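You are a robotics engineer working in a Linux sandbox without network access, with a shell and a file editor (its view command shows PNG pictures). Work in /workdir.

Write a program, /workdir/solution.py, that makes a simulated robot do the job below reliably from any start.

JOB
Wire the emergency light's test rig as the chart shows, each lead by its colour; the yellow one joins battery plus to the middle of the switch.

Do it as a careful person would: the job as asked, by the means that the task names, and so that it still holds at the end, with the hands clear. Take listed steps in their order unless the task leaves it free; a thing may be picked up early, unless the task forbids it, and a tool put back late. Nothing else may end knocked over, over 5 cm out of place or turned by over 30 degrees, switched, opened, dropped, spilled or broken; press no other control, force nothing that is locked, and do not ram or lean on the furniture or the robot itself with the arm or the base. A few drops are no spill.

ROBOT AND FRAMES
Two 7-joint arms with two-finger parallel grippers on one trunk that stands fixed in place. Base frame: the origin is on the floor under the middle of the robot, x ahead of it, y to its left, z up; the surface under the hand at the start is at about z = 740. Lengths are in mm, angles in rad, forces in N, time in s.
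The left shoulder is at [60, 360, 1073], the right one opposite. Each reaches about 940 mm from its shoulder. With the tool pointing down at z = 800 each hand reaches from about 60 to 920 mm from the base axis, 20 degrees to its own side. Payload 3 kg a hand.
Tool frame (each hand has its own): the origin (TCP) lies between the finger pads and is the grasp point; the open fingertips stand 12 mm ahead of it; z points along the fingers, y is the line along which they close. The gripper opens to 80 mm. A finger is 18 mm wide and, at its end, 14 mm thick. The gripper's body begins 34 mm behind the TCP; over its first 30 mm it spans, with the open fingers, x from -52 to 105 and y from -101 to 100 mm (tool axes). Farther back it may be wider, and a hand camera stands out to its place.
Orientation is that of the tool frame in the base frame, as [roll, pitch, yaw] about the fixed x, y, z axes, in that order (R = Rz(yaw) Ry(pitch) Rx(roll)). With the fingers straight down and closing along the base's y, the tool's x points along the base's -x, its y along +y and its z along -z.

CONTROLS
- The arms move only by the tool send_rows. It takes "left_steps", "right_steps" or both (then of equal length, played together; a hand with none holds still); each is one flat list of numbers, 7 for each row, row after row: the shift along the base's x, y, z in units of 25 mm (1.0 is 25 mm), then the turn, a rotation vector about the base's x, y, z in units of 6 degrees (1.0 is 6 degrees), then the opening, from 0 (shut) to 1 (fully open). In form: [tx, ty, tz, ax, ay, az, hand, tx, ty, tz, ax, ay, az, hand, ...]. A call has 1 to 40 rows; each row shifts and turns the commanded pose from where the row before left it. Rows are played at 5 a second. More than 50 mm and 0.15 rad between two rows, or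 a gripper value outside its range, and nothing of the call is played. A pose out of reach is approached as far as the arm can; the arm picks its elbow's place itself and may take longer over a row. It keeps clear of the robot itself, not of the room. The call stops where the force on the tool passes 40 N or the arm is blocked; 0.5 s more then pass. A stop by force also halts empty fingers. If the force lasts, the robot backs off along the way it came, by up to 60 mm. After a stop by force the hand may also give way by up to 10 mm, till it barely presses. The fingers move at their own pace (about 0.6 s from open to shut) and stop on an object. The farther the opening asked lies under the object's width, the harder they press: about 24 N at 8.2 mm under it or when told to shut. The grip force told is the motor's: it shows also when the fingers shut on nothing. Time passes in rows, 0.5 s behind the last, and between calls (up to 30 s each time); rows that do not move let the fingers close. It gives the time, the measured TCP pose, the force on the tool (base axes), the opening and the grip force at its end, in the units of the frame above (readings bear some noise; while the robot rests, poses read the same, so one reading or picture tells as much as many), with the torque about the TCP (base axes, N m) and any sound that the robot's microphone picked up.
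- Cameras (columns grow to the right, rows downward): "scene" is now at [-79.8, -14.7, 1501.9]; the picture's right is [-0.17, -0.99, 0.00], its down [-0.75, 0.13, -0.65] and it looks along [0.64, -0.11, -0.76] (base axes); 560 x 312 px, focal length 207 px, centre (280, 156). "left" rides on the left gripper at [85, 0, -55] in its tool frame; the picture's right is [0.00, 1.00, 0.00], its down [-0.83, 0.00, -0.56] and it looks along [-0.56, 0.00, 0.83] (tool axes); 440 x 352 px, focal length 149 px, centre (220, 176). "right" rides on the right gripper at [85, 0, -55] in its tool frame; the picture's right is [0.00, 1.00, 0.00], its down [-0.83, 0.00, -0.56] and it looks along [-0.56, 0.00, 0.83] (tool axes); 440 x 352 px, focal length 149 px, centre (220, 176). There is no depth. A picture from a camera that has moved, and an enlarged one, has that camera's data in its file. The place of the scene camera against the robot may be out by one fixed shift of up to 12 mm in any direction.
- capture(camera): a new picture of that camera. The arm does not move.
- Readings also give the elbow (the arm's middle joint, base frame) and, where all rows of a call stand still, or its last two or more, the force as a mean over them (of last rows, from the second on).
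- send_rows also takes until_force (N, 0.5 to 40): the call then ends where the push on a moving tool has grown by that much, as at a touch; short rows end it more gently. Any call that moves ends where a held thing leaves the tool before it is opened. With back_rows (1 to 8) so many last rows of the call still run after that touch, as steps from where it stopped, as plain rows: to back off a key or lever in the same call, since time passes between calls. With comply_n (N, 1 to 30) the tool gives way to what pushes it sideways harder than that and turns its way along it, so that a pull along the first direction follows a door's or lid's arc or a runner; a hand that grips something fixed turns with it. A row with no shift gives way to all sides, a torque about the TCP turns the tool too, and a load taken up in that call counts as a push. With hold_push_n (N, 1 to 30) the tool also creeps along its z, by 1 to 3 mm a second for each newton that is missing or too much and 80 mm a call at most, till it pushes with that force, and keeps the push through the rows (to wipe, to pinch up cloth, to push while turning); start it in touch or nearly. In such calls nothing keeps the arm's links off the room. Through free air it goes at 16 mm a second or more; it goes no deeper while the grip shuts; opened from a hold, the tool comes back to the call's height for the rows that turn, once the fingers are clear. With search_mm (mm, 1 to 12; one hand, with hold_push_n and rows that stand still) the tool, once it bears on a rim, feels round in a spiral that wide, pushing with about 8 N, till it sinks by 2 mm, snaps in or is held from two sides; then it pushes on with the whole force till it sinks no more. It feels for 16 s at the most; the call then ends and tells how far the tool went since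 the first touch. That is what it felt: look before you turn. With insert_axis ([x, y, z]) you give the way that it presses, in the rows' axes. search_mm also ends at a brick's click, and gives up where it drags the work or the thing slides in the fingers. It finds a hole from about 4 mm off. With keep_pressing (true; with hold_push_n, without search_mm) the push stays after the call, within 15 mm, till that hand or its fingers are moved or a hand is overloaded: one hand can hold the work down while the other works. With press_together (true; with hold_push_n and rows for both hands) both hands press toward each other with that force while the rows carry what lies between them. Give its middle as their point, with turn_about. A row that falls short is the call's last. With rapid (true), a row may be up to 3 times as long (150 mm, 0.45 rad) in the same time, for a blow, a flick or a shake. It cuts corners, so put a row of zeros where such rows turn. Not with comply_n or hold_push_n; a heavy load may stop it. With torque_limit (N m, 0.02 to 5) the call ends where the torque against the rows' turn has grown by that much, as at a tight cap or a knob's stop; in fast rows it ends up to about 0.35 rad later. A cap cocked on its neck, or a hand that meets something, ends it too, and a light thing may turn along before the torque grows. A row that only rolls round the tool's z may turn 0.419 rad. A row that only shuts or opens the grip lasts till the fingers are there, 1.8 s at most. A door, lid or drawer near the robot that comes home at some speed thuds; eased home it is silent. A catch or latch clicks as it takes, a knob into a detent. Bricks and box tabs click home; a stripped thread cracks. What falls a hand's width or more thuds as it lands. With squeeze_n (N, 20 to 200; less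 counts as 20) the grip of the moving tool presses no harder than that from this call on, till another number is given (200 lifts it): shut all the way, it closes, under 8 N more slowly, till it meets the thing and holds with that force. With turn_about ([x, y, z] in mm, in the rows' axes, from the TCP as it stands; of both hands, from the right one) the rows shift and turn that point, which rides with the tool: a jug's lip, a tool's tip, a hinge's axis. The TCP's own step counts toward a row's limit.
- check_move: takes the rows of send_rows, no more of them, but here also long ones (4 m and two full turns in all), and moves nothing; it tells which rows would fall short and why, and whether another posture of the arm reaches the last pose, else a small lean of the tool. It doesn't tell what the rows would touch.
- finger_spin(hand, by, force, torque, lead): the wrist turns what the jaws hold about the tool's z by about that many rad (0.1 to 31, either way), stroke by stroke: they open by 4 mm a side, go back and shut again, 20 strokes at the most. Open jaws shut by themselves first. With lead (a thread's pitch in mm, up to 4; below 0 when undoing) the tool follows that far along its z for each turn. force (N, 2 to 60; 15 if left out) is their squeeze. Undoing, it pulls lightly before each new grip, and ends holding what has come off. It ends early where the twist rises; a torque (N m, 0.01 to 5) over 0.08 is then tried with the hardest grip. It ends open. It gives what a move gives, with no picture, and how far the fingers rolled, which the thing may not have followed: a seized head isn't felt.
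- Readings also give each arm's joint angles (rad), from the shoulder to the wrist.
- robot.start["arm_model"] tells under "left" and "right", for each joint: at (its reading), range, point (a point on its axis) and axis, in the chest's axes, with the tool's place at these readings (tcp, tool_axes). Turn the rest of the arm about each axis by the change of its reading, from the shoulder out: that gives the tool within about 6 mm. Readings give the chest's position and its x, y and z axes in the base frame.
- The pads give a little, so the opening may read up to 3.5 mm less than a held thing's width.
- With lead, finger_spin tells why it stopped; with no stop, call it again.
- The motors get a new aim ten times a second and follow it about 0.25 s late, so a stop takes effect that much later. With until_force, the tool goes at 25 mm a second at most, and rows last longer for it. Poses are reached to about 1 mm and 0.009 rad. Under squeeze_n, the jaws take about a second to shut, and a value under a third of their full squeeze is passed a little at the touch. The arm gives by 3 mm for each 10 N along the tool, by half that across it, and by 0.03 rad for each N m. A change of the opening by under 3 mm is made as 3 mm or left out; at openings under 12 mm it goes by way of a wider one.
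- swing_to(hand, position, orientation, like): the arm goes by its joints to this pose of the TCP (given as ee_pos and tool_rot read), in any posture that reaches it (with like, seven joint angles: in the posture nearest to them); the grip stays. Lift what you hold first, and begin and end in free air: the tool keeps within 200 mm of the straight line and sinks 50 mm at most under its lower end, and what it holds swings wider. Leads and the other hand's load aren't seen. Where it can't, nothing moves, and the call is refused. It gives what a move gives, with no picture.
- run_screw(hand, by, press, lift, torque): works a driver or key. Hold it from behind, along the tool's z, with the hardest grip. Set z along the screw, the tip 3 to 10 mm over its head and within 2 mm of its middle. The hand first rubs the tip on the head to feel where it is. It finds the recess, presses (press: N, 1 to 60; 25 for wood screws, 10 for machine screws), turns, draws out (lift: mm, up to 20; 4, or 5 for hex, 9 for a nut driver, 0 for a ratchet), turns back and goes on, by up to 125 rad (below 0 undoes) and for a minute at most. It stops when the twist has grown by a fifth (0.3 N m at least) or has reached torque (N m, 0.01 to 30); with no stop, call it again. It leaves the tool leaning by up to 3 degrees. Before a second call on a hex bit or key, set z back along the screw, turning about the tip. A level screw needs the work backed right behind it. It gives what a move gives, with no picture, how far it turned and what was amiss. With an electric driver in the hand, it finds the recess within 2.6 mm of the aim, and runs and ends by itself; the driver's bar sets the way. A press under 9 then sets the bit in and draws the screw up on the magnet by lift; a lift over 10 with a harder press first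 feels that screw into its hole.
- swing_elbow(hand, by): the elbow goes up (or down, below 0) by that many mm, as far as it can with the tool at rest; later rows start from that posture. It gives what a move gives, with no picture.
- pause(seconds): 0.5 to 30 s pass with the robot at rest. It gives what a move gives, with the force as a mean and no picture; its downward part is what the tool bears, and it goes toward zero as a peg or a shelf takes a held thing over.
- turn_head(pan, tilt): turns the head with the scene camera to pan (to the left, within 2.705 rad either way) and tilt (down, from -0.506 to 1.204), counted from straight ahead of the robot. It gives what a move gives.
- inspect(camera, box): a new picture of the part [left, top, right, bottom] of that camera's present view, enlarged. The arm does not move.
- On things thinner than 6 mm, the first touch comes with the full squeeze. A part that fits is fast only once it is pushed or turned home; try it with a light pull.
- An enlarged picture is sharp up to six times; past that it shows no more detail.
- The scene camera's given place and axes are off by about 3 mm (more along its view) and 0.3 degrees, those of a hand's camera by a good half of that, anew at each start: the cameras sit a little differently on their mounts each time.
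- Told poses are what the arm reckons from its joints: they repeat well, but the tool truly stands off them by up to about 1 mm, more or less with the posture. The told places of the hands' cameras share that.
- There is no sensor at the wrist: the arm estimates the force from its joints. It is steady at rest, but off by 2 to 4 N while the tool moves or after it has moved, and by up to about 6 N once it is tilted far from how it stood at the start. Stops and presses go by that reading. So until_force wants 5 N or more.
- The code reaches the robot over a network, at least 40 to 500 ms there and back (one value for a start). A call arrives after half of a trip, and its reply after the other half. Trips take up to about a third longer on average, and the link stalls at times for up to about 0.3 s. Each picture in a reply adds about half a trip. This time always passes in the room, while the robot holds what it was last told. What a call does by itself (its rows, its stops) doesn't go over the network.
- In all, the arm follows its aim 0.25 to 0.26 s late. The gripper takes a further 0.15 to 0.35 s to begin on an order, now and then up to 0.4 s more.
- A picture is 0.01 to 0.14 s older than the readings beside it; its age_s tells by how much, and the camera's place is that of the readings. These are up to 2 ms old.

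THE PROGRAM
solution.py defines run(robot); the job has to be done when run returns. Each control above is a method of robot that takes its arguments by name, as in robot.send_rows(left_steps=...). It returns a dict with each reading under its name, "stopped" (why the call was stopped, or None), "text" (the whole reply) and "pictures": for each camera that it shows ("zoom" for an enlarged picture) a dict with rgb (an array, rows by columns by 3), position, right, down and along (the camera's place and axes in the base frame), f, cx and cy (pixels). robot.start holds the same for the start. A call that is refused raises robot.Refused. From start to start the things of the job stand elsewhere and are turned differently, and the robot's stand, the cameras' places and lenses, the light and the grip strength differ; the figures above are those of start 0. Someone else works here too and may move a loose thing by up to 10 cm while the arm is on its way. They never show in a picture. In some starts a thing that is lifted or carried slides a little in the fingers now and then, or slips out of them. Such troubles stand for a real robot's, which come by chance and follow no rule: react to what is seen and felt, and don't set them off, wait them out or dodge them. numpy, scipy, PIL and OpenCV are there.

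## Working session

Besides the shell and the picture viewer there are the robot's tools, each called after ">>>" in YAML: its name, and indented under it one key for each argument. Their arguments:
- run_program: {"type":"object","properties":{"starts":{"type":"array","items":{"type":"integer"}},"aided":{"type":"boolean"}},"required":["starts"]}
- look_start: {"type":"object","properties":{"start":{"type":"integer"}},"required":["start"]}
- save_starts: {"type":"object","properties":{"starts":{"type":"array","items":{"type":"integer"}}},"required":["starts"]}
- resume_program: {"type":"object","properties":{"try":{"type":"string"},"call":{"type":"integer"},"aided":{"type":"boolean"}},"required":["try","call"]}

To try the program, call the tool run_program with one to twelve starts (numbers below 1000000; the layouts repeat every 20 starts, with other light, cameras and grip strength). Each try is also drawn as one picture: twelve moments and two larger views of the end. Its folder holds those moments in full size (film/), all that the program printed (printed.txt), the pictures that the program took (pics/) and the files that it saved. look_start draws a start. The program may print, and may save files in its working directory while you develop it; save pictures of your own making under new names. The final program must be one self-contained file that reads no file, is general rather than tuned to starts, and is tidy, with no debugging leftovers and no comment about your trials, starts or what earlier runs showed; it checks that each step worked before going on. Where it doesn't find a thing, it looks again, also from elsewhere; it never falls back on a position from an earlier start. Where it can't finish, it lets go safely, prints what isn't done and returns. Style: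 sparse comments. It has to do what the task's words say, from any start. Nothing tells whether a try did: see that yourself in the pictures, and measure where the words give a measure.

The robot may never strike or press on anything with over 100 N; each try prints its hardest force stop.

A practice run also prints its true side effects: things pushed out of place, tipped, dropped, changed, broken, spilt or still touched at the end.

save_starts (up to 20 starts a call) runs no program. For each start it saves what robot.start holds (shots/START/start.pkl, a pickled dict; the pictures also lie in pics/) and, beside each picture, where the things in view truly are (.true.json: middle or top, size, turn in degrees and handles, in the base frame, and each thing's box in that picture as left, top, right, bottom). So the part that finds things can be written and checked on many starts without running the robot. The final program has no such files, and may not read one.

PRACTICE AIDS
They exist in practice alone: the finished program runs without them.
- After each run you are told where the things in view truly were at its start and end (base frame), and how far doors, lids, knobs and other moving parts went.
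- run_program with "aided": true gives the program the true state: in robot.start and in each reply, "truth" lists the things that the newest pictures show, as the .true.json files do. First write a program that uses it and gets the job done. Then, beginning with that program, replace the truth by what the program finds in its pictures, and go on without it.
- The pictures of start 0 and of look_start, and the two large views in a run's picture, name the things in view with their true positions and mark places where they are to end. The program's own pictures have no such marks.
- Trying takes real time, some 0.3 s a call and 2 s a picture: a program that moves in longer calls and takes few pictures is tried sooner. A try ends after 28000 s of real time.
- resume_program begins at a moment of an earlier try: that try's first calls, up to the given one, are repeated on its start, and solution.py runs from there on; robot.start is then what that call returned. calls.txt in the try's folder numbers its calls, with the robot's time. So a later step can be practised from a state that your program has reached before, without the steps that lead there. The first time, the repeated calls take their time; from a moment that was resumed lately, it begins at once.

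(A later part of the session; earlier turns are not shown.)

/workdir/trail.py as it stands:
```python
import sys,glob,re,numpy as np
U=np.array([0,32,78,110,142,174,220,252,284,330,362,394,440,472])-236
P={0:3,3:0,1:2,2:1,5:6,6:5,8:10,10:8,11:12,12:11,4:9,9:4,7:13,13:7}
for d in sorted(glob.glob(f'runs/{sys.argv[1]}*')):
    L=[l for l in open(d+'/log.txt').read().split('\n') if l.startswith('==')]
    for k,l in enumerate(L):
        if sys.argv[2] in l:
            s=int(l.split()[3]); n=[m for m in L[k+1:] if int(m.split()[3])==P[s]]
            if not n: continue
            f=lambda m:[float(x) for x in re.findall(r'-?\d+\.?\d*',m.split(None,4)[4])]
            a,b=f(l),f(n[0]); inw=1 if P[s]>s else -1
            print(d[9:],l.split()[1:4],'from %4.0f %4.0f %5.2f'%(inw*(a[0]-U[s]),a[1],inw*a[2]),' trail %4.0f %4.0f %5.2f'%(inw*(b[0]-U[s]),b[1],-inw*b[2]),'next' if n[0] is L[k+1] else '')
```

View /workdir/pics/m.png

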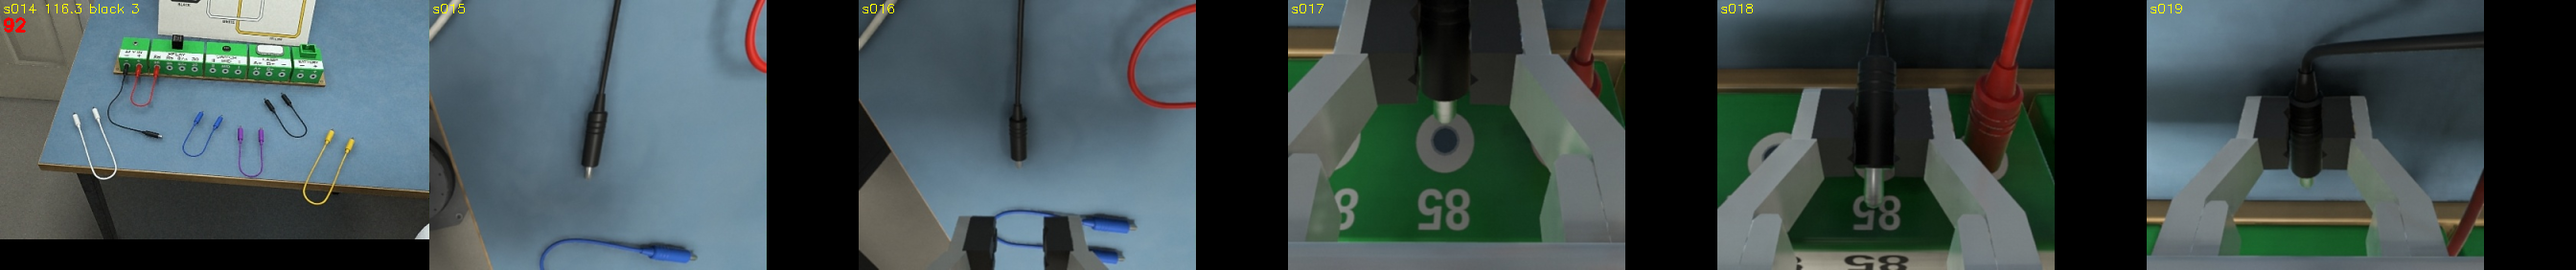

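>>> run_program:
  starts: [94,100,101,102,103,104,105,106,107,108,109,110]

```text
start 94: the program ran to its end; ended at 506 s after 295 calls; force stops 0; side effects: none; picture: runs/026_start94/film.png
truly, at the start (base frame, mm): white patch lead middle [529.0, 286.0, 742.0]; white plug middle [633.0, 314.0, 746.0], turned -77.0 degrees; white plug middle [636.0, 270.0, 746.0], turned -89.0 degrees; red patch lead middle [543.0, 211.0, 743.0]; red plug middle [616.0, 228.0, 746.0], turned -93.0 degrees; red plug middle [611.0, 181.0, 746.0], turned -96.0 degrees; black patch lead middle [557.0, 95.0, 743.0]; black plug middle [624.0, 138.0, 746.0], turned -75.0 degrees; black plug middle [637.0, 92.0, 746.0], turned -75.0 degrees; blue patch lead middle [447.0, -4.0, 743.0]; blue plug middle [520.0, 13.0, 746.0], turned -95.0 degrees; blue plug middle [515.0, -35.0, 746.0], turned -95.0 degrees; purple patch lead middle [549.0, -44.0, 743.0]; purple plug middle [605.0, 10.0, 746.0], turned -82.0 degrees; purple plug middle [611.0, -38.0, 746.0], turned -82.0 degrees; black patch lead middle [455.0, -239.0, 743.0]
truly, at the end (base frame, mm): white patch lead middle [579.0, -28.0, 759.0]; white plug middle [673.0, 64.0, 776.0], turned -90.0 degrees; white plug middle [673.0, -124.0, 776.0], turned -90.0 degrees; red patch lead middle [603.0, 151.0, 770.0]; red plug middle [673.0, 174.0, 776.0], turned -90.0 degrees; red plug middle [673.0, 128.0, 776.0], turned -90.0 degrees; black patch lead middle [604.0, 150.0, 760.0]; black plug middle [673.0, 206.0, 775.0], turned -90.0 degrees; black plug middle [673.0, 96.0, 776.0], turned -90.0 degrees; blue patch lead middle [604.0, 11.0, 764.0]; blue plug middle [673.0, 32.0, 776.0], turned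 -90.0 degrees; blue plug middle [673.0, -14.0, 776.0], turned -90.0 degrees; purple patch lead middle [610.0, -132.0, 764.0]; purple plug middle [673.0, -78.0, 776.0], turned -90.0 degrees; purple plug middle [673.0, -156.0, 776.0], turned -90.0 degrees; black patch lead middle [603.0, -211.0, 770.0]

start 100: the program ran to its end; ended at 558 s after 328 calls; force stops 0; side effects: none; picture: runs/026_start100/film.png
truly, at the start (base frame, mm): white patch lead middle [591.0, 301.0, 742.0]; white plug middle [699.0, 287.0, 746.0], turned -110.0 degrees; white plug middle [683.0, 242.0, 746.0], turned -110.0 degrees; red patch lead middle [514.0, 124.0, 743.0]; red plug middle [569.0, 175.0, 746.0], turned -65.0 degrees; red plug middle [589.0, 131.0, 746.0], turned -65.0 degrees; black patch lead middle [578.0, 100.0, 743.0]; black plug middle [660.0, 118.0, 746.0], turned -111.0 degrees; black plug middle [642.0, 73.0, 746.0], turned -111.0 degrees; blue patch lead middle [519.0, -37.0, 743.0]; blue plug middle [580.0, 6.0, 746.0], turned -74.0 degrees; blue plug middle [593.0, -41.0, 746.0], turned -74.0 degrees; purple patch lead middle [550.0, -128.0, 743.0]; purple plug middle [623.0, -111.0, 746.0], turned -96.0 degrees; purple plug middle [618.0, -159.0, 746.0], turned -96.0 degrees; black patch lead middle [531.0, -303.0, 743.0]
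truly, at the end (base frame, mm): white patch lead middle [629.0, -29.0, 759.0]; white plug middle [723.0, 64.0, 776.0], turned -90.0 degrees; white plug middle [723.0, -124.0, 776.0], turned -90.0 degrees; red patch lead middle [659.0, 163.0, 760.0]; red plug middle [723.0, 174.0, 776.0], turned -90.0 degrees; red plug middle [723.0, 128.0, 776.0], turned -89.0 degrees; black patch lead middle [657.0, 142.0, 761.0]; black plug middle [723.0, 206.0, 776.0], turned -90.0 degrees; black plug middle [723.0, 96.0, 776.0], turned -90.0 degrees; blue patch lead middle [653.0, 10.0, 770.0]; blue plug middle [723.0, 32.0, 776.0], turned -90.0 degrees; blue plug middle [723.0, -14.0, 776.0], turned -91.0 degrees; purple patch lead middle [655.0, -115.0, 765.0]; purple plug middle [723.0, -78.0, 776.0], turned -90.0 degrees; purple plug middle [723.0, -156.0, 776.0], turned -90.0 degrees; black patch lead middle [653.0, -210.0, 770.0]

start 101: the program ran to its end; ended at 440 s after 257 calls; force stops 0; side effects: none; picture: runs/026_start101/film.png
truly, at the start (base frame, mm): white patch lead middle [475.0, 230.0, 742.0]; white plug middle [583.0, 246.0, 746.0], turned -94.0 degrees; white plug middle [580.0, 199.0, 746.0], turned -94.0 degrees; red patch lead middle [456.0, 112.0, 743.0]; red plug middle [528.0, 133.0, 746.0], turned -93.0 degrees; red plug middle [525.0, 85.0, 746.0], turned -93.0 degrees; black patch lead middle [504.0, 12.0, 743.0]; black plug middle [574.0, 50.0, 746.0], turned -79.0 degrees; black plug middle [583.0, 2.0, 746.0], turned -79.0 degrees; blue patch lead middle [502.0, -89.0, 743.0]; blue plug middle [575.0, -73.0, 746.0], turned -97.0 degrees; blue plug middle [569.0, -121.0, 746.0], turned -97.0 degrees;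 purple patch lead middle [511.0, -255.0, 743.0]; purple plug middle [562.0, -200.0, 746.0], turned -62.0 degrees; purple plug middle [585.0, -243.0, 746.0], turned -62.0 degrees; black patch lead middle [368.0, -250.0, 743.0]
truly, at the end (base frame, mm): white patch lead middle [530.0, -79.0, 756.0]; white plug middle [623.0, 14.0, 775.0], turned -91.0 degrees; white plug middle [623.0, -174.0, 776.0], turned -90.0 degrees; red patch lead middle [553.0, 100.0, 768.0]; red plug middle [623.0, 124.0, 775.0], turned -90.0 degrees; red plug middle [623.0, 78.0, 776.0], turned -90.0 degrees; black patch lead middle [554.0, 100.0, 761.0]; black plug middle [623.0, 156.0, 776.0], turned -90.0 degrees; black plug middle [623.0, 46.0, 776.0], turned -90.0 degrees; blue patch lead middle [553.0, -40.0, 769.0]; blue plug middle [623.0, -18.0, 776.0], turned -90.0 degrees; blue plug middle [623.0, -64.0, 776.0], turned -90.0 degrees; purple patch lead middle [557.0, -162.0, 761.0]; purple plug middle [623.0, -128.0, 776.0], turned -90.0 degrees; purple plug middle [623.0, -206.0, 776.0], turned -89.0 degrees; black patch lead middle [554.0, -258.0, 766.0]

start 102: the program ran to its end; ended at 442 s after 252 calls; force stops 0; side effects: none; picture: runs/026_start102/film.png
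truly, at the start (base frame, mm): white patch lead middle [442.0, 409.0, 742.0]; white plug middle [541.0, 454.0, 746.0], turned -78.0 degrees; white plug middle [551.0, 407.0, 746.0], turned -78.0 degrees; red patch lead middle [474.0, 305.0, 743.0]; red plug middle [546.0, 326.0, 746.0], turned -93.0 degrees; red plug middle [544.0, 278.0, 746.0], turned -93.0 degrees; black patch lead middle [398.0, 237.0, 743.0]; black plug middle [477.0, 234.0, 746.0], turned -110.0 degrees; black plug middle [461.0, 189.0, 746.0], turned -110.0 degrees; blue patch lead middle [499.0, 161.0, 743.0]; blue plug middle [562.0, 203.0, 746.0], turned -77.0 degrees; blue plug middle [572.0, 156.0, 746.0], turned -77.0 degrees; purple patch lead middle [482.0, 14.0, 743.0]; purple plug middle [554.0, 35.0, 746.0], turned -93.0 degrees; purple plug middle [551.0, -13.0, 746.0], turned -93.0 degrees; black patch lead middle [481.0, -63.0, 743.0]
truly, at the end (base frame, mm): white patch lead middle [529.0, 121.0, 759.0]; white plug middle [623.0, 214.0, 776.0], turned -90.0 degrees; white plug middle [623.0, 26.0, 776.0], turned -90.0 degrees; red patch lead middle [553.0, 300.0, 770.0]; red plug middle [623.0, 324.0, 776.0], turned -90.0 degrees; red plug middle [623.0, 278.0, 776.0], turned -90.0 degrees; black patch lead middle [553.0, 302.0, 763.0]; black plug middle [623.0, 356.0, 776.0], turned -90.0 degrees; black plug middle [623.0, 246.0, 776.0], turned -90.0 degrees; blue patch lead middle [553.0, 155.0, 771.0]; blue plug middle [623.0, 182.0, 776.0], turned -90.0 degrees; blue plug middle [623.0, 136.0, 776.0], turned -90.0 degrees; purple patch lead middle [555.0, 35.0, 765.0]; purple plug middle [623.0, 72.0, 776.0], turned -90.0 degrees; purple plug middle [623.0, -6.0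, 776.0], turned -91.0 degrees; black patch lead middle [553.0, -60.0, 771.0]

start 103: the program ran to its end; ended at 489 s after 296 calls; force stops 0; side effects: none; picture: runs/026_start103/film.png
truly, at the start (base frame, mm): white patch lead middle [398.0, 453.0, 742.0]; white plug middle [501.0, 416.0, 746.0], turned -123.0 degrees; white plug middle [475.0, 376.0, 746.0], turned -123.0 degrees; red patch lead middle [302.0, 357.0, 743.0]; red plug middle [376.0, 370.0, 746.0], turned -99.0 degrees; red plug middle [369.0, 323.0, 746.0], turned -99.0 degrees; black patch lead middle [360.0, 295.0, 743.0]; black plug middle [441.0, 288.0, 746.0], turned -119.0 degrees; black plug middle [418.0, 246.0, 746.0], turned -119.0 degrees; blue patch lead middle [385.0, 130.0, 743.0]; blue plug middle [446.0, 172.0, 746.0], turned -74.0 degrees; blue plug middle [460.0, 126.0, 746.0], turned -75.0 degrees; purple patch lead middle [400.0, 71.0, 743.0]; purple plug middle [475.0, 66.0, 746.0], turned -113.0 degrees; purple plug middle [456.0, 22.0, 746.0], turned -113.0 degrees; black patch lead middle [342.0, -101.0, 743.0]
truly, at the end (base frame, mm): white patch lead middle [440.0, 124.0, 767.0]; white plug middle [523.0, 26.0, 776.0], turned -90.0 degrees; white plug middle [523.0, 214.0, 776.0], turned 90.0 degrees; red patch lead middle [457.0, 308.0, 759.0]; red plug middle [523.0, 324.0, 776.0], turned -90.0 degrees; red plug middle [523.0, 278.0, 775.0], turned -90.0 degrees; black patch lead middle [452.0, 297.0, 767.0]; black plug middle [523.0, 356.0, 776.0], turned -90.0 degrees; black plug middle [523.0, 246.0, 776.0], turned -90.0 degrees; blue patch lead middle [453.0, 160.0, 769.0]; blue plug middle [523.0, 182.0, 776.0],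 turned -90.0 degrees; blue plug middle [523.0, 136.0, 776.0], turned -90.0 degrees; purple patch lead middle [456.0, 34.0, 762.0]; purple plug middle [523.0, 72.0, 776.0], turned -90.0 degrees; purple plug middle [523.0, -6.0, 776.0], turned -90.0 degrees; black patch lead middle [453.0, -60.0, 771.0]

start 104: the program ran to its end; ended at 450 s after 265 calls; force stops 0; side effects: none; picture: runs/026_start104/film.png
truly, at the start (base frame, mm): white patch lead middle [509.0, 269.0, 742.0]; white plug middle [617.0, 252.0, 746.0], turned -112.0 degrees; white plug middle [599.0, 207.0, 746.0], turned -112.0 degrees; red patch lead middle [480.0, 142.0, 743.0]; red plug middle [554.0, 153.0, 746.0], turned -101.0 degrees; red plug middle [545.0, 105.0, 746.0], turned -101.0 degrees; black patch lead middle [451.0, 12.0, 743.0]; black plug middle [525.0, 41.0, 746.0], turned -87.0 degrees; black plug middle [528.0, -7.0, 746.0], turned -87.0 degrees; blue patch lead middle [560.0, -85.0, 743.0]; blue plug middle [601.0, -23.0, 746.0], turned -52.0 degrees; blue plug middle [631.0, -61.0, 746.0], turned -52.0 degrees; purple patch lead middle [496.0, -219.0, 743.0]; purple plug middle [547.0, -165.0, 746.0], turned -62.0 degrees; purple plug middle [569.0, -207.0, 746.0], turned -62.0 degrees; black patch lead middle [470.0, -309.0, 743.0]
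truly, at the end (base frame, mm): white patch lead middle [579.0, -78.0, 759.0]; white plug middle [673.0, 14.0, 776.0], turned -90.0 degrees; white plug middle [673.0, -174.0, 776.0], turned -90.0 degrees; red patch lead middle [603.0, 101.0, 770.0]; red plug middle [673.0, 124.0, 776.0], turned -90.0 degrees; red plug middle [673.0, 78.0, 776.0], turned -90.0 degrees; black patch lead middle [602.0, 102.0, 767.0]; black plug middle [673.0, 156.0, 776.0], turned -90.0 degrees; black plug middle [673.0, 46.0, 776.0], turned -90.0 degrees; blue patch lead middle [603.0, -40.0, 770.0]; blue plug middle [673.0, -18.0, 776.0], turned -90.0 degrees; blue plug middle [673.0, -64.0, 776.0], turned -90.0 degrees; purple patch lead middle [605.0, -166.0, 765.0]; purple plug middle [673.0, -128.0, 776.0], turned -90.0 degrees; purple plug middle [673.0, -206.0, 776.0], turned -90.0 degrees; black patch lead middle [603.0, -260.0, 770.0]

start 105: the program ran to its end; ended at 451 s after 262 calls; force stops 0; side effects: none; picture: runs/026_start105/film.png
truly, at the start (base frame, mm): white patch lead middle [348.0, 335.0, 742.0]; white plug middle [437.0, 398.0, 746.0], turned -67.0 degrees; white plug middle [455.0, 354.0, 746.0], turned -67.0 degrees; red patch lead middle [368.0, 278.0, 743.0]; red plug middle [436.0, 309.0, 746.0], turned -84.0 degrees; red plug middle [441.0, 261.0, 746.0], turned -84.0 degrees; black patch lead middle [409.0, 127.0, 743.0]; black plug middle [484.0, 155.0, 746.0], turned -87.0 degrees; black plug middle [486.0, 107.0, 746.0], turned -87.0 degrees; blue patch lead middle [310.0, 44.0, 743.0]; blue plug middle [369.0, 90.0, 746.0], turned -71.0 degrees; blue plug middle [385.0, 45.0, 746.0], turned -71.0 degrees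; purple patch lead middle [411.0, -131.0, 743.0]; purple plug middle [477.0, -96.0, 746.0], turned -80.0 degrees; purple plug middle [485.0, -143.0, 746.0], turned -80.0 degrees; black patch lead middle [259.0, -104.0, 743.0]
truly, at the end (base frame, mm): white patch lead middle [429.0, 71.0, 759.0]; white plug middle [523.0, 164.0, 776.0], turned -90.0 degrees; white plug middle [523.0, -24.0, 776.0], turned -90.0 degrees; red patch lead middle [452.0, 250.0, 772.0]; red plug middle [523.0, 274.0, 776.0], turned -90.0 degrees; red plug middle [523.0, 228.0, 777.0], turned -90.0 degrees; black patch lead middle [452.0, 251.0, 765.0]; black plug middle [523.0, 306.0, 776.0], turned -90.0 degrees; black plug middle [523.0, 196.0, 776.0], turned -90.0 degrees; blue patch lead middle [455.0, 108.0, 764.0]; blue plug middle [523.0, 132.0, 776.0], turned -90.0 degrees; blue plug middle [523.0, 86.0, 776.0], turned -90.0 degrees; purple patch lead middle [455.0, -17.0, 766.0]; purple plug middle [523.0, 22.0, 776.0], turned -90.0 degrees; purple plug middle [523.0, -56.0, 776.0], turned -90.0 degrees; black patch lead middle [453.0, -111.0, 770.0]

start 106: the program ran to its end; ended at 457 s after 263 calls; force stops 0; side effects: none; picture: runs/026_start106/film.png
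truly, at the start (base frame, mm): white patch lead middle [340.0, 400.0, 742.0]; white plug middle [447.0, 421.0, 746.0], turned -92.0 degrees; white plug middle [445.0, 373.0, 746.0], turned -92.0 degrees; red patch lead middle [419.0, 246.0, 743.0]; red plug middle [471.0, 300.0, 746.0], turned -63.0 degrees; red plug middle [493.0, 258.0, 746.0], turned -63.0 degrees; black patch lead middle [428.0, 188.0, 743.0]; black plug middle [503.0, 214.0, 746.0], turned -88.0 degrees; black plug middle [505.0, 166.0, 746.0], turned -88.0 degrees; blue patch lead middle [369.0, 69.0, 743.0]; blue plug middle [442.0, 84.0, 746.0], turned -97.0 degrees; blue plug middle [436.0, 36.0, 746.0], turned -97.0 degrees; purple patch lead middle [466.0, -34.0, 743.0]; purple plug middle [514.0, 23.0, 746.0], turned -59.0 degrees; purple plug middle [539.0, -18.0, 746.0], turned -59.0 degrees; black patch lead middle [451.0, -101.0, 743.0]
truly, at the end (base frame, mm): white patch lead middle [479.0, 71.0, 759.0]; white plug middle [573.0, 164.0, 776.0], turned -90.0 degrees; white plug middle [573.0, -24.0, 776.0], turned -90.0 degrees; red patch lead middle [505.0, 248.0, 763.0]; red plug middle [573.0, 274.0, 776.0], turned -90.0 degrees; red plug middle [573.0, 228.0, 776.0], turned -90.0 degrees; black patch lead middle [504.0, 256.0, 763.0]; black plug middle [573.0, 306.0, 776.0], turned -90.0 degrees; black plug middle [573.0, 196.0, 776.0], turned -89.0 degrees; blue patch lead middle [503.0, 110.0, 770.0]; blue plug middle [573.0, 132.0, 776.0], turned -90.0 degrees; blue plug middle [573.0, 86.0, 776.0], turned -90.0 degrees; purple patch lead middle [505.0, -17.0, 767.0]; purple plug middle [573.0, 22.0, 776.0], turned -90.0 degrees; purple plug middle [573.0, -56.0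, 776.0], turned -90.0 degrees; black patch lead middle [503.0, -110.0, 770.0]

start 107: the program ran to its end; ended at 515 s after 273 calls; force stops 0; side effects: none; picture: runs/026_start107/film.png
truly, at the start (base frame, mm): white patch lead middle [514.0, 438.0, 742.0]; white plug middle [620.0, 465.0, 746.0], turned -89.0 degrees; white plug middle [621.0, 417.0, 746.0], turned -89.0 degrees; red patch lead middle [566.0, 379.0, 743.0]; red plug middle [639.0, 360.0, 746.0], turned -124.0 degrees; red plug middle [612.0, 320.0, 746.0], turned -124.0 degrees; black patch lead middle [515.0, 231.0, 743.0]; black plug middle [584.0, 271.0, 746.0], turned -77.0 degrees; black plug middle [595.0, 224.0, 746.0], turned -77.0 degrees; blue patch lead middle [555.0, 80.0, 743.0]; blue plug middle [612.0, 129.0, 746.0], turned -68.0 degrees; blue plug middle [630.0, 84.0, 746.0], turned -68.0 degrees; purple patch lead middle [604.0, 35.0, 743.0]; purple plug middle [675.0, 32.0, 746.0], turned -109.0 degrees; purple plug middle [659.0, -13.0, 746.0], turned -109.0 degrees; black patch lead middle [489.0, 17.0, 743.0]
truly, at the end (base frame, mm): white patch lead middle [629.0, 121.0, 758.0]; white plug middle [723.0, 214.0, 776.0], turned -90.0 degrees; white plug middle [723.0, 26.0, 776.0], turned -90.0 degrees; red patch lead middle [653.0, 300.0, 770.0]; red plug middle [723.0, 324.0, 776.0], turned -90.0 degrees; red plug middle [723.0, 278.0, 776.0], turned -90.0 degrees; black patch lead middle [655.0, 297.0, 760.0]; black plug middle [723.0, 356.0, 776.0], turned -90.0 degrees; black plug middle [723.0, 246.0, 776.0], turned -90.0 degrees; blue patch lead middle [654.0, 160.0, 764.0]; blue plug middle [723.0, 182.0, 776.0], turned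 -90.0 degrees; blue plug middle [723.0, 136.0, 776.0], turned -89.0 degrees; purple patch lead middle [658.0, 36.0, 765.0]; purple plug middle [723.0, 72.0, 776.0], turned -90.0 degrees; purple plug middle [723.0, -6.0, 776.0], turned -90.0 degrees; black patch lead middle [654.0, -62.0, 764.0]

start 108: the program ran to its end; ended at 555 s after 254 calls; force stops 0; side effects: none; picture: runs/026_start108/film.png
truly, at the start (base frame, mm): white patch lead middle [434.0, 354.0, 742.0]; white plug middle [521.0, 410.0, 746.0], turned -60.0 degrees; white plug middle [545.0, 369.0, 746.0], turned -60.0 degrees; red patch lead middle [295.0, 282.0, 743.0]; red plug middle [362.0, 315.0, 746.0], turned -83.0 degrees; red plug middle [368.0, 267.0, 746.0], turned -83.0 degrees; black patch lead middle [367.0, 224.0, 743.0]; black plug middle [441.0, 255.0, 746.0], turned -85.0 degrees; black plug middle [445.0, 207.0, 746.0], turned -85.0 degrees; blue patch lead middle [346.0, 86.0, 743.0]; blue plug middle [415.0, 114.0, 746.0], turned -86.0 degrees; blue plug middle [418.0, 66.0, 746.0], turned -86.0 degrees; purple patch lead middle [402.0, 22.0, 743.0]; purple plug middle [477.0, 19.0, 746.0], turned -111.0 degrees; purple plug middle [459.0, -26.0, 746.0], turned -111.0 degrees; black patch lead middle [395.0, -95.0, 743.0]
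truly, at the end (base frame, mm): white patch lead middle [453.0, 70.0, 770.0]; white plug middle [523.0, -24.0, 776.0], turned -90.0 degrees; white plug middle [523.0, 164.0, 776.0], turned 90.0 degrees; red plug middle [523.0, 274.0, 776.0], turned -90.0 degrees; red plug middle [523.0, 228.0, 776.0], turned -90.0 degrees; black patch lead middle [453.0, 252.0, 764.0]; black plug middle [523.0, 306.0, 776.0], turned -90.0 degrees; black plug middle [523.0, 196.0, 776.0], turned -90.0 degrees; blue patch lead middle [453.0, 110.0, 769.0]; blue plug middle [523.0, 132.0, 776.0], turned -90.0 degrees; blue plug middle [523.0, 86.0, 776.0], turned -90.0 degrees; purple patch lead middle [454.0, -18.0, 770.0]; purple plug middle [523.0, 22.0, 776.0], turned -90.0 degrees; purple plug middle [523.0, -56.0, 776.0], turned -90.0 degrees; black patch lead middle [453.0, -111.0, 770.0]; black plug middle [523.0, -88.0, 776.0], turned -90.0 degrees

start 109: the program ran to its end; ended at 618 s after 281 calls; force stops 0; side effects: none; picture: runs/026_start109/film.png
truly, at the start (base frame, mm): white patch lead middle [569.0, 308.0, 743.0]; white plug middle [655.0, 375.0, 746.0], turned -65.0 degrees; white plug middle [676.0, 332.0, 746.0], turned -65.0 degrees; red patch lead middle [565.0, 265.0, 743.0]; red plug middle [637.0, 283.0, 746.0], turned -94.0 degrees; red plug middle [633.0, 235.0, 746.0], turned -94.0 degrees; black patch lead middle [537.0, 123.0, 743.0]; black plug middle [613.0, 148.0, 746.0], turned -90.0 degrees; black plug middle [613.0, 100.0, 746.0], turned -89.0 degrees; blue patch lead middle [517.0, 50.0, 743.0]; blue plug middle [592.0, 42.0, 746.0], turned -115.0 degrees; blue plug middle [571.0, -2.0, 746.0], turned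 -115.0 degrees; purple patch lead middle [551.0, -62.0, 743.0]; purple plug middle [625.0, -53.0, 746.0], turned -102.0 degrees; purple plug middle [615.0, -100.0, 746.0], turned -102.0 degrees; black patch lead middle [425.0, -130.0, 743.0]
truly, at the end (base frame, mm): white patch lead middle [580.0, 21.0, 762.0]; white plug middle [673.0, -74.0, 776.0], turned -90.0 degrees; white plug middle [673.0, 114.0, 776.0], turned 90.0 degrees; red patch lead middle [607.0, 211.0, 761.0]; red plug middle [673.0, 224.0, 776.0], turned -90.0 degrees; red plug middle [673.0, 178.0, 776.0], turned -90.0 degrees; black patch lead middle [604.0, 200.0, 758.0]; black plug middle [673.0, 256.0, 775.0], turned -89.0 degrees; black plug middle [673.0, 146.0, 776.0], turned -90.0 degrees; blue patch lead middle [602.0, 60.0, 772.0]; blue plug middle [673.0, 82.0, 776.0], turned -90.0 degrees; blue plug middle [673.0, 36.0, 777.0], turned -91.0 degrees; purple patch lead middle [604.0, -66.0, 768.0]; purple plug middle [673.0, -28.0, 776.0], turned -90.0 degrees; purple plug middle [673.0, -106.0, 776.0], turned -90.0 degrees; black patch lead middle [603.0, -162.0, 769.0]

start 110: the program ran to its end; ended at 499 s after 263 calls; force stops 0; side effects: none; picture: runs/026_start110/film.png
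truly, at the start (base frame, mm): white patch lead middle [367.0, 382.0, 742.0]; white plug middle [452.0, 451.0, 746.0], turned -64.0 degrees; white plug middle [473.0, 408.0, 746.0], turned -64.0 degrees; red patch lead middle [460.0, 320.0, 743.0]; red plug middle [532.0, 339.0, 746.0], turned -94.0 degrees; red plug middle [529.0, 291.0, 746.0], turned -94.0 degrees; black patch lead middle [460.0, 215.0, 743.0]; black plug middle [537.0, 235.0, 746.0], turned -93.0 degrees; black plug middle [534.0, 187.0, 746.0], turned -93.0 degrees; blue patch lead middle [468.0, 51.0, 743.0]; blue plug middle [524.0, 46.0, 746.0], turned -91.0 degrees; blue plug middle [523.0, -3.0, 746.0], turned -91.0 degrees; purple patch lead middle [372.0, 35.0, 743.0]; purple plug middle [446.0, 42.0, 746.0], turned -103.0 degrees; purple plug middle [435.0, -4.0, 746.0], turned -103.0 degrees; black patch lead middle [466.0, -96.0, 743.0]
truly, at the end (base frame, mm): white patch lead middle [479.0, 120.0, 760.0]; white plug middle [573.0, 214.0, 776.0], turned -89.0 degrees; white plug middle [573.0, 26.0, 776.0], turned -90.0 degrees; red patch lead middle [503.0, 300.0, 770.0]; red plug middle [573.0, 324.0, 776.0], turned -89.0 degrees; red plug middle [573.0, 278.0, 776.0], turned -90.0 degrees; black patch lead middle [502.0, 301.0, 765.0]; black plug middle [573.0, 356.0, 776.0], turned -90.0 degrees; black plug middle [573.0, 246.0, 776.0], turned -90.0 degrees; blue patch lead middle [516.0, 186.0, 766.0]; blue plug middle [573.0, 182.0, 776.0], turned -90.0 degrees; blue plug middle [573.0, 136.0, 776.0], turned -90.0 degrees; purple patch lead middle [505.0, 34.0, 766.0]; purple plug middle [573.0, 72.0, 776.0], turned -90.0 degrees; purple plug middle [573.0, -6.0, 776.0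], turned -90.0 degrees; black patch lead middle [503.0, -60.0, 770.0]
```

```bash
cd /workdir; python rep.py 026; python trail.py 026 LIFT; cp -r src src_v026
```

```text
026_start100 END 14 [1, 0, 0, 0, 0, 1, 0] re1^ bl0 re2 pu8 pu10 bl11 bl12 re2 bl3^ bl0 bl5 bl6 wh9 ye7 ye13 wh9 wh4
     86.2 red 2 | * 116.8 pop None
     86.2 red 2 | set down [-130.  155.] 17.6 [-4.   0.5  9.3]
     86.2 red 2 | TROUBLE the plug slipped out of the fingers
     254.8 red 2 | set down [-150.   85.] 9.8 [-5.1  3.2 15. ]
     336.1 black 0 | plug [-150.63  212.33] 742.73 yaw 2.01 pitch 0.0 misfit 0.05
     418.8 white 9 | set down [-210.  175.] 7.1 [-5.2  1.4 11.2]
026_start101 END 14 [0, 0, 0, 0, 0, 0, 0] re2 bl3^ re1 bl0 bl5 bl6 pu8 pu10 bl11 bl12 wh9 wh4 ye7 ye13
     231.5 purple 10 | plug [147.02  52.74] 747.05 yaw -0.65 pitch -0.13 misfit 0.03
     231.5 purple 10 | set down [180.  85.] 8.6 [-5.5 -2.2 17.5]
     264.7 black 11 | plug [168.98 195.23] 742.19 yaw -0.3 pitch 0.03 misfit 0.05
026_start102 END 14 [0, 0, 0, 0, 0, 0, 0] re2 re1 bl0^ bl3 pu8 pu10 bl11 bl12 bl6 bl5 wh9 wh4 ye7 ye13
     205.7 black 11 | plug [178.27  80.99] 741.39 yaw -0.26 pitch -0.01 misfit 0.04
     233.7 black 12 | plug [231.63  87.31] 742.61 yaw -0.88 pitch -0.03 misfit 0.04
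026_start103 END 14 [1, 1, 0, 0, 0, 0, 0] pu8^ pu10 bl0 re1^ bl3> re2> re2 bl11 bl12 bl3 bl5 bl6 wh9 wh4 ye7 ye13
     111.7 red 1 | grasp left [372.9  372.47 754.2 ] -0.24 cost 58.77 op 19.0 entry -36
     163.4 black 3 | grasp left [427.56 247.71 756.2 ] -1.05 cost 101.92 op 23.0 entry 12
     163.4 black 3 | TROUBLE the fingers did not get hold of a plug alone
     182.5 red 2 | TROUBLE the fingers did not get hold of a plug alone
     204.4 red 2 | set down [-260.  165.] 9.5 [-2.9 -0.3 24.6]
026_start104 END 14 [0, 0, 0, 0, 0, 1, 0] pu8 pu10 re2 re1 bl5 bl6 bl0 bl3 bl11 bl12 wh9 ye7 ye13 wh9 wh4
     303.9 white 9 | set down [-270.  165.] 7.4 [-2.8  5.2 18.5]
026_start105 END 14 [0, 0, 0, 0, 0, 0, 0] re2 re1 bl6^ bl0 bl3 bl5 pu8 pu10 bl12 bl11 wh9 wh4 ye7 ye13
026_start106 END 14 [0, 0, 0, 0, 0, 0, 0] bl0 re2^ bl3 re1 bl5 bl6 pu10 pu8 bl11 bl12 wh9 wh4 ye7 ye13
     86.7 black 3 | grasp left [425.4  241.85 756.2 ] -1.87 cost 65.93 op 23.0 entry -36
     86.7 black 3 | set down [-90.  95.] 8.0 [-2.6  3.2 16.9]
     310.4 black 12 | plug [223.25  66.15] 745.05 yaw -0.61 pitch -0.11 misfit 0.04
026_start107 END 14 [0, 0, 0, 0, 0, 0, 0] re2 bl3^ re1 bl0 bl5^ bl6 bl12^ bl11 pu8^ pu10 wh9 wh4 ye7 ye13
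026_start108 END 14 [0, 0, 0, 0, 0, 0, 0] bl0 bl3 re1^ re2 pu10 pu8 bl5 bl6 bl11 bl12 wh9 wh4 ye7 ye13
026_start109 END 14 [1, 0, 0, 0, 0, 0, 0] bl0 re1^ bl5 bl6 pu8 pu10 bl12 bl11 re1^ bl3 re2 wh9 wh4 ye7 ye13
     60.0 red 1 | * 82.4 None stopped in row 1 (left hand): the held thing left the tool; the commanded pose
     60.0 red 1 | TROUBLE the left arm was stopped: stopped in row 1 (left hand): the held thing left the to
     204.0 purple 10 | plug [118.08  70.19] 749.15 yaw -0.64 pitch -0.09 misfit 0.02
     311.6 red 1 | set down [-180.   95.] 10.7 [-8.7  1.2 22. ]
     409.4 red 2 | set down [-110.  145.] 9.2 [-6.8  2.7 21.4]
026_start110 END 14 [0, 0, 0, 0, 0, 0, 0] re2 re1 bl0 bl3 bl5^ bl6 pu8 pu10 bl11 bl12 ye7 ye13 wh9 wh4
     192.2 blue 6 | set down [20. 85.] 9.2 [-6.1  4.6 20. ]
026_start94 END 14 [0, 0, 1, 0, 0, 1, 0] re2 bl3^ re1 bl0 bl5^ pu10 bl6 pu8 bl11 bl12 bl6 wh9 ye7 ye13 wh9 wh4
     226.7 blue 6 | TROUBLE the fingers did not get hold of a plug alone
     361.2 white 9 | set down [-240.  165.] 7.3 [-5.7  4.5 16.7]
start100 ['8.5', 'red', '1'] from   -1  169  0.43  trail    7  143  1.75 
start100 ['294.1', 'black', '3'] from  -31   90  0.82  trail   19  213  2.00 next
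start101 ['40.4', 'black', '3'] from  -44   56 -0.18  trail   61  194  1.75 
start102 ['70.6', 'black', '0'] from  122  161 -0.34  trail   61  198  1.88 next
start103 ['10.7', 'purple', '8'] from    6   63 -0.39  trail  114   28  0.43 next
start103 ['111.7', 'red', '1'] from  -47  161 -0.23  trail   66  131  1.18 
start105 ['71.2', 'blue', '6'] from  -40  154 -0.33  trail   54  205  2.21 
start106 ['43.7', 'red', '2'] from   30   94 -0.47  trail   44  208  2.24 
start107 ['46.7', 'black', '3'] from  -22  144 -0.23  trail   22  154  0.76 
start107 ['154.2', 'blue', '5'] from   54  127  0.37  trail   53  201  2.15 next
start107 ['234.9', 'black', '12'] from   54  192  0.34  trail   62  120  0.99 next
start107 ['309.0', 'purple', '8'] from   40   64 -0.33  trail   30  197  2.16 next
start108 ['88.4', 'red', '1'] from  -40  177  0.13  trail   49  192  1.98 next
start109 ['60.0', 'red', '1'] from  -59   50 -0.09  trail   59  208  2.25 
start109 ['311.6', 'red', '1'] from  -62   47 -0.17  trail   59  208  2.25 
start110 ['145.6', 'blue', '5'] from  137   64 -0.01  trail   45   29 -0.26 next
start94 ['43.8', 'black', '3'] from   -4   52 -0.26  trail   65  198  1.88 
start94 ['146.7', 'blue', '5'] from   18  170 -0.09  trail   84  183  1.91 
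```

```bash
cd /workdir && ls && wc -l src/* && cat build.sh devlog.py && cat src/a_base.py
```

```text
build.sh
dev.py
devlog.py
ends.py
exp.py
exp2.py
exp3.py
exp4.py
exp5.py
lib0.py
mkexp.sh
mont.py
multi.py
ov.py
pics
rep.py
runs
seq.py
shots
sol_dev.py
solution.py
solution_v011.py
src
src_v011
src_v013
src_v017
src_v026
start0
t1.py
t10.py
t11.py
t12.py
t13.py
t14.py
t15.py
t16.py
t17.py
t18.py
t19.py
t2.py
t20.py
t3.py
t4.py
t5.py
t6.py
t7.py
t8.py
t9.py
trail.py
  250 src/a_base.py
   96 src/b_rig.py
  186 src/c_plugs.py
  133 src/d_grasp.py
  117 src/e_order.py
  443 src/f_job.py
 1225 total
cd /workdir; cat src/[a-f]_*.py devlog.py > solution.py; cat src/[a-f]_*.py > sol_dev.py; printf '\ndef log(*a): pass\ndef show(*a): pass\ndef keep(*a): pass\ndef log_reply(*a): pass\n' >> sol_dev.py; python -m pyflakes solution.py 2>/dev/null; python -c "import sol_dev"


_LOG = open("log.txt", "w")
_N = [0]
np.set_printoptions(suppress=True, precision=2, linewidth=250)


def log(*a):
    print(*[round(float(x), 2) if isinstance(x, float) else np.array(x) if isinstance(x, tuple) else x for x in a], file=_LOG, flush=True)


def show(sight, plugs):
    col = {'white': (255, 255, 255), 'red': (255, 0, 0), 'black': (90, 90, 90), 'blue': (0, 80, 255), 'purple': (200, 0, 255), 'yellow': (255, 255, 0)}
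    o = np.zeros(sight.clutter.shape + (3,)) + sight.clutter[..., None] * [0, 70, 0]
    for k, a in sight.cover.items():
        o = o * (1 - a[..., None]) + a[..., None] * col[k]
    o = o.astype(np.uint8)
    for p in plugs:
        a, b, c = np.rint(sight.view.project(p.along([-15, 15, 25]))).astype(int)
        cv2.line(o, a, b, (0, 255, 0), 1); cv2.circle(o, c, 2, (0, 255, 255), -1); cv2.putText(o, '%.2f' % p.misfit, c + [4, 4], 0, .4, (0, 255, 255))
    _N[0] += 1
    cv2.imwrite('s%03d.jpg' % _N[0], np.hstack([sight.view.rgb, o])[..., ::-1])
    log('  pic s%03d' % _N[0])


def keep(view):
    _N[0] += 1
    cv2.imwrite('s%03d.jpg' % _N[0], view.rgb[..., ::-1])
    log('  pic s%03d' % _N[0])


def log_reply(control, reply):
    if reply.get("heard") or reply.get("stopped"):
        log("   *", reply.get("t"), reply.get("heard"), str(reply.get("stopped"))[:110], "" if control == "send_rows" else control)
"""Wire the emergency light's test rig. Lengths are in mm, angles in rad."""
import itertools
from dataclasses import dataclass, replace
from functools import cache

import cv2
import numpy as np
from scipy import ndimage
from scipy.optimize import least_squares
from scipy.sparse import csr_matrix
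from scipy.sparse.csgraph import dijkstra
from scipy.spatial.transform import Rotation

TABLE = 740.0
UP = np.array([0.0, 0.0, 1.0])
HANDS = ("left", "right")
SIDE = {"left": 1, "right": -1}

# The rig: sockets from left to right, measured from the middle of its face.
SOCKET_U = np.array([0, 32, 78, 110, 142, 174, 220, 252, 284, 330, 362, 394, 440, 472]) - 236.0
SOCKET_Z, SEATED_V = TABLE + 36, 16.0
BOARD_HALF, BOARD_RIM = 276.0, 12.0
SOCKETS = ("12 V -", "12 V +", "relay 86", "relay 85", "relay 87a", "relay 30", "switch II", "switch MID", "switch I",
           "lamp A+", "lamp B+", "lamp -", "battery -", "battery +")


@dataclass(frozen=True)
class Lead:
    colour: str
    sockets: tuple
    long: bool = False

    def outward(self, socket):
        """The way along the face from the lead's other socket to this one."""
        return 1 if socket == max(self.sockets) else -1


CHART = (Lead("red", (1, 2)), Lead("black", (0, 3)), Lead("blue", (5, 6)), Lead("purple", (8, 10)), Lead("black", (11, 12)),
         Lead("white", (4, 9), long=True), Lead("yellow", (7, 13), long=True))


class Trouble(Exception):
    """A step did not work."""


def unit(v):
    return v / np.linalg.norm(v, axis=-1, keepdims=True)


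def wrap(angle):
    return (angle + np.pi) % (2 * np.pi) - np.pi


def heading(yaw, pitch=0.0):
    return np.array([np.cos(yaw) * np.cos(pitch), np.sin(yaw) * np.cos(pitch), np.sin(pitch)])


def across(yaw):
    return heading(yaw + np.pi / 2)


def level(place, z):
    return place * np.array([1.0, 1.0, 0.0]) + z * UP


def apart(a, b):
    return np.linalg.norm((np.asarray(a) - b)[..., :2], axis=-1)


def disc(radius):
    return cv2.getStructuringElement(cv2.MORPH_ELLIPSE, (2 * int(radius) + 1,) * 2)


def fingers_down(yaw):
    """Tool orientation whose camera looks toward this yaw."""
    return np.column_stack([-heading(yaw), across(yaw), -UP])


class View:
    """A picture with its camera."""

    def __init__(self, picture, shift=0.0):
        self.rgb = np.ascontiguousarray(picture["rgb"])
        self.eye = np.array(picture["position"], float) + shift
        self.axes = np.array([picture[k] for k in ("right", "down", "along")], float)
        self.f = float(picture["f"])
        self.centre = np.array([picture["cx"], picture["cy"]], float) - 0.5
        self.size = np.array(self.rgb.shape[1::-1])

    def project(self, points):
        local = (np.asarray(points) - self.eye) @ self.axes.T
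        return self.centre + self.f * local[..., :2] / np.maximum(local[..., 2:], 1e-3)

    def ray(self, pixels):
        flat = (np.asarray(pixels, float) - self.centre) / self.f
        return flat @ self.axes[:2] + self.axes[2]

    def on_level(self, pixels, z):
        rays = self.ray(pixels)
        return self.eye + rays * ((z - self.eye[2]) / np.minimum(rays[..., 2:], -1e-3))

    def sees(self, points, margin=0):
        pixels = self.project(points)
        return np.all((pixels >= margin) & (pixels <= self.size - 1 - margin), axis=-1)

    def sample(self, points, image=None):
        """The picture's values at a 2D array of places."""
        pixels = self.project(points).astype(np.float32)
        image = self.rgb if image is None else image
        return cv2.remap(image, pixels[..., 0], pixels[..., 1], cv2.INTER_LINEAR)


def crossing(views, places):
    """The point nearest to the rays from these views through these places."""
    rays = [unit(place - view.eye) for view, place in zip(views, places)]
    flats = [np.eye(3) - np.outer(ray, ray) for ray in rays]
    return np.linalg.solve(sum(flats), sum(flat @ view.eye for flat, view in zip(flats, views)))


def lattice(origin, down, right, rows, columns):
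    return origin + np.asarray(rows)[:, None, None] * down + np.asarray(columns)[None, :, None] * right


def peaks(score, spacing, least):
    """Rows and columns of the local maxima, best first, to a fraction of a cell."""
    found = np.argwhere((score == ndimage.maximum_filter(score, spacing)) & (score > least))
    found = found[np.all((found > 0) & (found < np.array(score.shape) - 1), axis=1)]
    result = []
    for r, c in sorted(found, key=lambda rc: -score[tuple(rc)]):
        if all(np.hypot(r - row, c - column) > spacing / 2 for row, column in result):
            result.append((r + vertex(*score[r - 1:r + 2, c]), c + vertex(*score[r, c - 1:c + 2])))
    return np.array(result).reshape(-1, 2)


def vertex(before, top, after):
    return 0.5 * (before - after) / min(before - 2 * top + after, -1e-9)


class Body:
    """The robot's arms and cameras."""

    def __init__(self, robot):
        self.robot = robot
        self.state = robot.start
        self.heard = ""
        self.opening = {hand: 80.0 for hand in HANDS}
        self.lens = {name: View(p) for name, p in robot.start["pictures"].items()}
        self.shift = {name: np.zeros(3) for name in self.lens}
        self.mount = {}
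        for hand in HANDS:
            turn = self.turn(hand)
            self.mount[hand] = ((self.lens[hand].eye - self.place(hand)) @ turn, self.lens[hand].axes @ turn)

    def ask(self, control, **arguments):
        reply = getattr(self.robot, control)(**arguments)
        self.heard += str(reply.get("heard") or "")
        log_reply(control, reply)
        return reply

    def place(self, hand):
        return np.array(self.state[hand + "_ee_pos"], float)

    def turn(self, hand):
        return Rotation.from_euler("xyz", self.state[hand + "_tool_rot"]).as_matrix()

    def yaw(self, hand):
        """The tool's yaw, counted within the range of this wrist."""
        forward, middle = -self.turn(hand)[:, 0], -0.6 * SIDE[hand]
        return middle + wrap(np.arctan2(forward[1], forward[0]) - middle)

    def width(self, hand):
        return self.state[hand + "_opening"]

    def force(self, hand):
        return np.array(self.state[hand + "_force"], float)

    def rows(self, hand, path, speed):
        """Rows through the (place, yaw) points of a path, fingers down, at about this speed in mm/s."""
        place, yaw, rows = self.place(hand), self.yaw(hand), []
        lean = Rotation.from_matrix(fingers_down(yaw) @ self.turn(hand).T).as_rotvec()
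        for goal, goal_yaw in path:
            spin = np.zeros(3) if goal_yaw is None else lean + (goal_yaw - yaw) * UP
            count = int(np.ceil(max(np.linalg.norm(goal - place) / (speed / 5), np.linalg.norm(spin) / 0.14, 1)))
            rows += [[*(goal - place) / count / 25, *np.degrees(spin) / count / 6, self.opening[hand] / 80]] * count
            place = goal
            if goal_yaw is not None:
                yaw, lean = goal_yaw, np.zeros(3)
        return rows

    def play(self, rows, **options):
        count = max(len(r) for r in rows.values())
        rows = {hand: r + [[0] * 6 + r[-1][6:]] * (count - len(r)) for hand, r in rows.items()}
        for first in range(0, count, 40):
            steps = {hand + "_steps": np.ravel(r[first:first + 40]).astype(float).tolist() for hand, r in rows.items()}
            self.state = self.ask("send_rows", **steps, **options)
            if self.state["stopped"]:
                break
        return self.state

    def follow(self, hand, path, speed=200.0, **options):
        return self.play({hand: self.rows(hand, path, speed)}, **options)

    def go(self, hand, place, yaw=None, speed=200.0, **options):
        return self.follow(hand, [(place, yaw)], speed, **options)

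    def grip(self, hand, opening):
        self.opening[hand] = opening
        return self.play({hand: [[0] * 6 + [opening / 80]]})

    def look(self, camera, at=None, zoom=1.0):
        """A picture, enlarged about the place `at` if one is given."""
        lens, shift = self.lens[camera], self.shift[camera]
        if camera in HANDS:
            turn = self.turn(camera)
            lens.eye = self.place(camera) + turn @ self.mount[camera][0]
            lens.axes = self.mount[camera][1] @ turn.T
            shift = turn @ shift
        if at is None:
            return View(self.ask("capture", camera=camera)["pictures"][camera], shift)
        size = lens.size / zoom
        corner = np.clip(lens.project(at) - size / 2, 0, lens.size - size)
        box = [float(v) for v in (*corner, *(corner + size))]
        return View(self.ask("inspect", camera=camera, box=box)["pictures"]["zoom"], shift)

    def take_posture(self, hand, joints):
        try:
            self.state = self.ask("swing_to", hand=hand, position=list(self.state[hand + "_ee_pos"]),
                                  orientation=list(self.state[hand + "_tool_rot"]), like=list(joints))
        except self.robot.Refused:
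            pass

    def turn_head(self, pan, tilt):
        self.state = self.ask("turn_head", pan=pan, tilt=tilt)
        self.lens["scene"] = View(self.ask("capture", camera="scene")["pictures"]["scene"])

    def centre_camera(self, hand):
        """Find the hand camera's sideways offset from the mirror symmetry of the fingers."""
        self.shift[hand] = np.zeros(3)
        self.shift[hand][1] = -mirror_line(self.look(hand, self.place(hand), 3.5), self.place(hand))


def mirror_line(view, middle, cell=0.2):
    patch = view.sample(lattice(middle, view.axes[1], view.axes[0], np.arange(-12, 12, cell), np.arange(-38, 38.01, cell)))
    edges = cv2.Sobel(cv2.GaussianBlur(np.log(patch.astype(np.float32).mean(axis=2) + 8), (0, 0), 2), -1, 1, 0)
    margin = int(10 / cell)
    score = cv2.matchTemplate(edges, -edges[:, margin:-margin][:, ::-1].copy(), cv2.TM_CCORR_NORMED)[0]
    best = 1 + np.argmax(score[1:-1])
    return (best + vertex(*score[best - 1:best + 2]) - margin) * cell / 2
```

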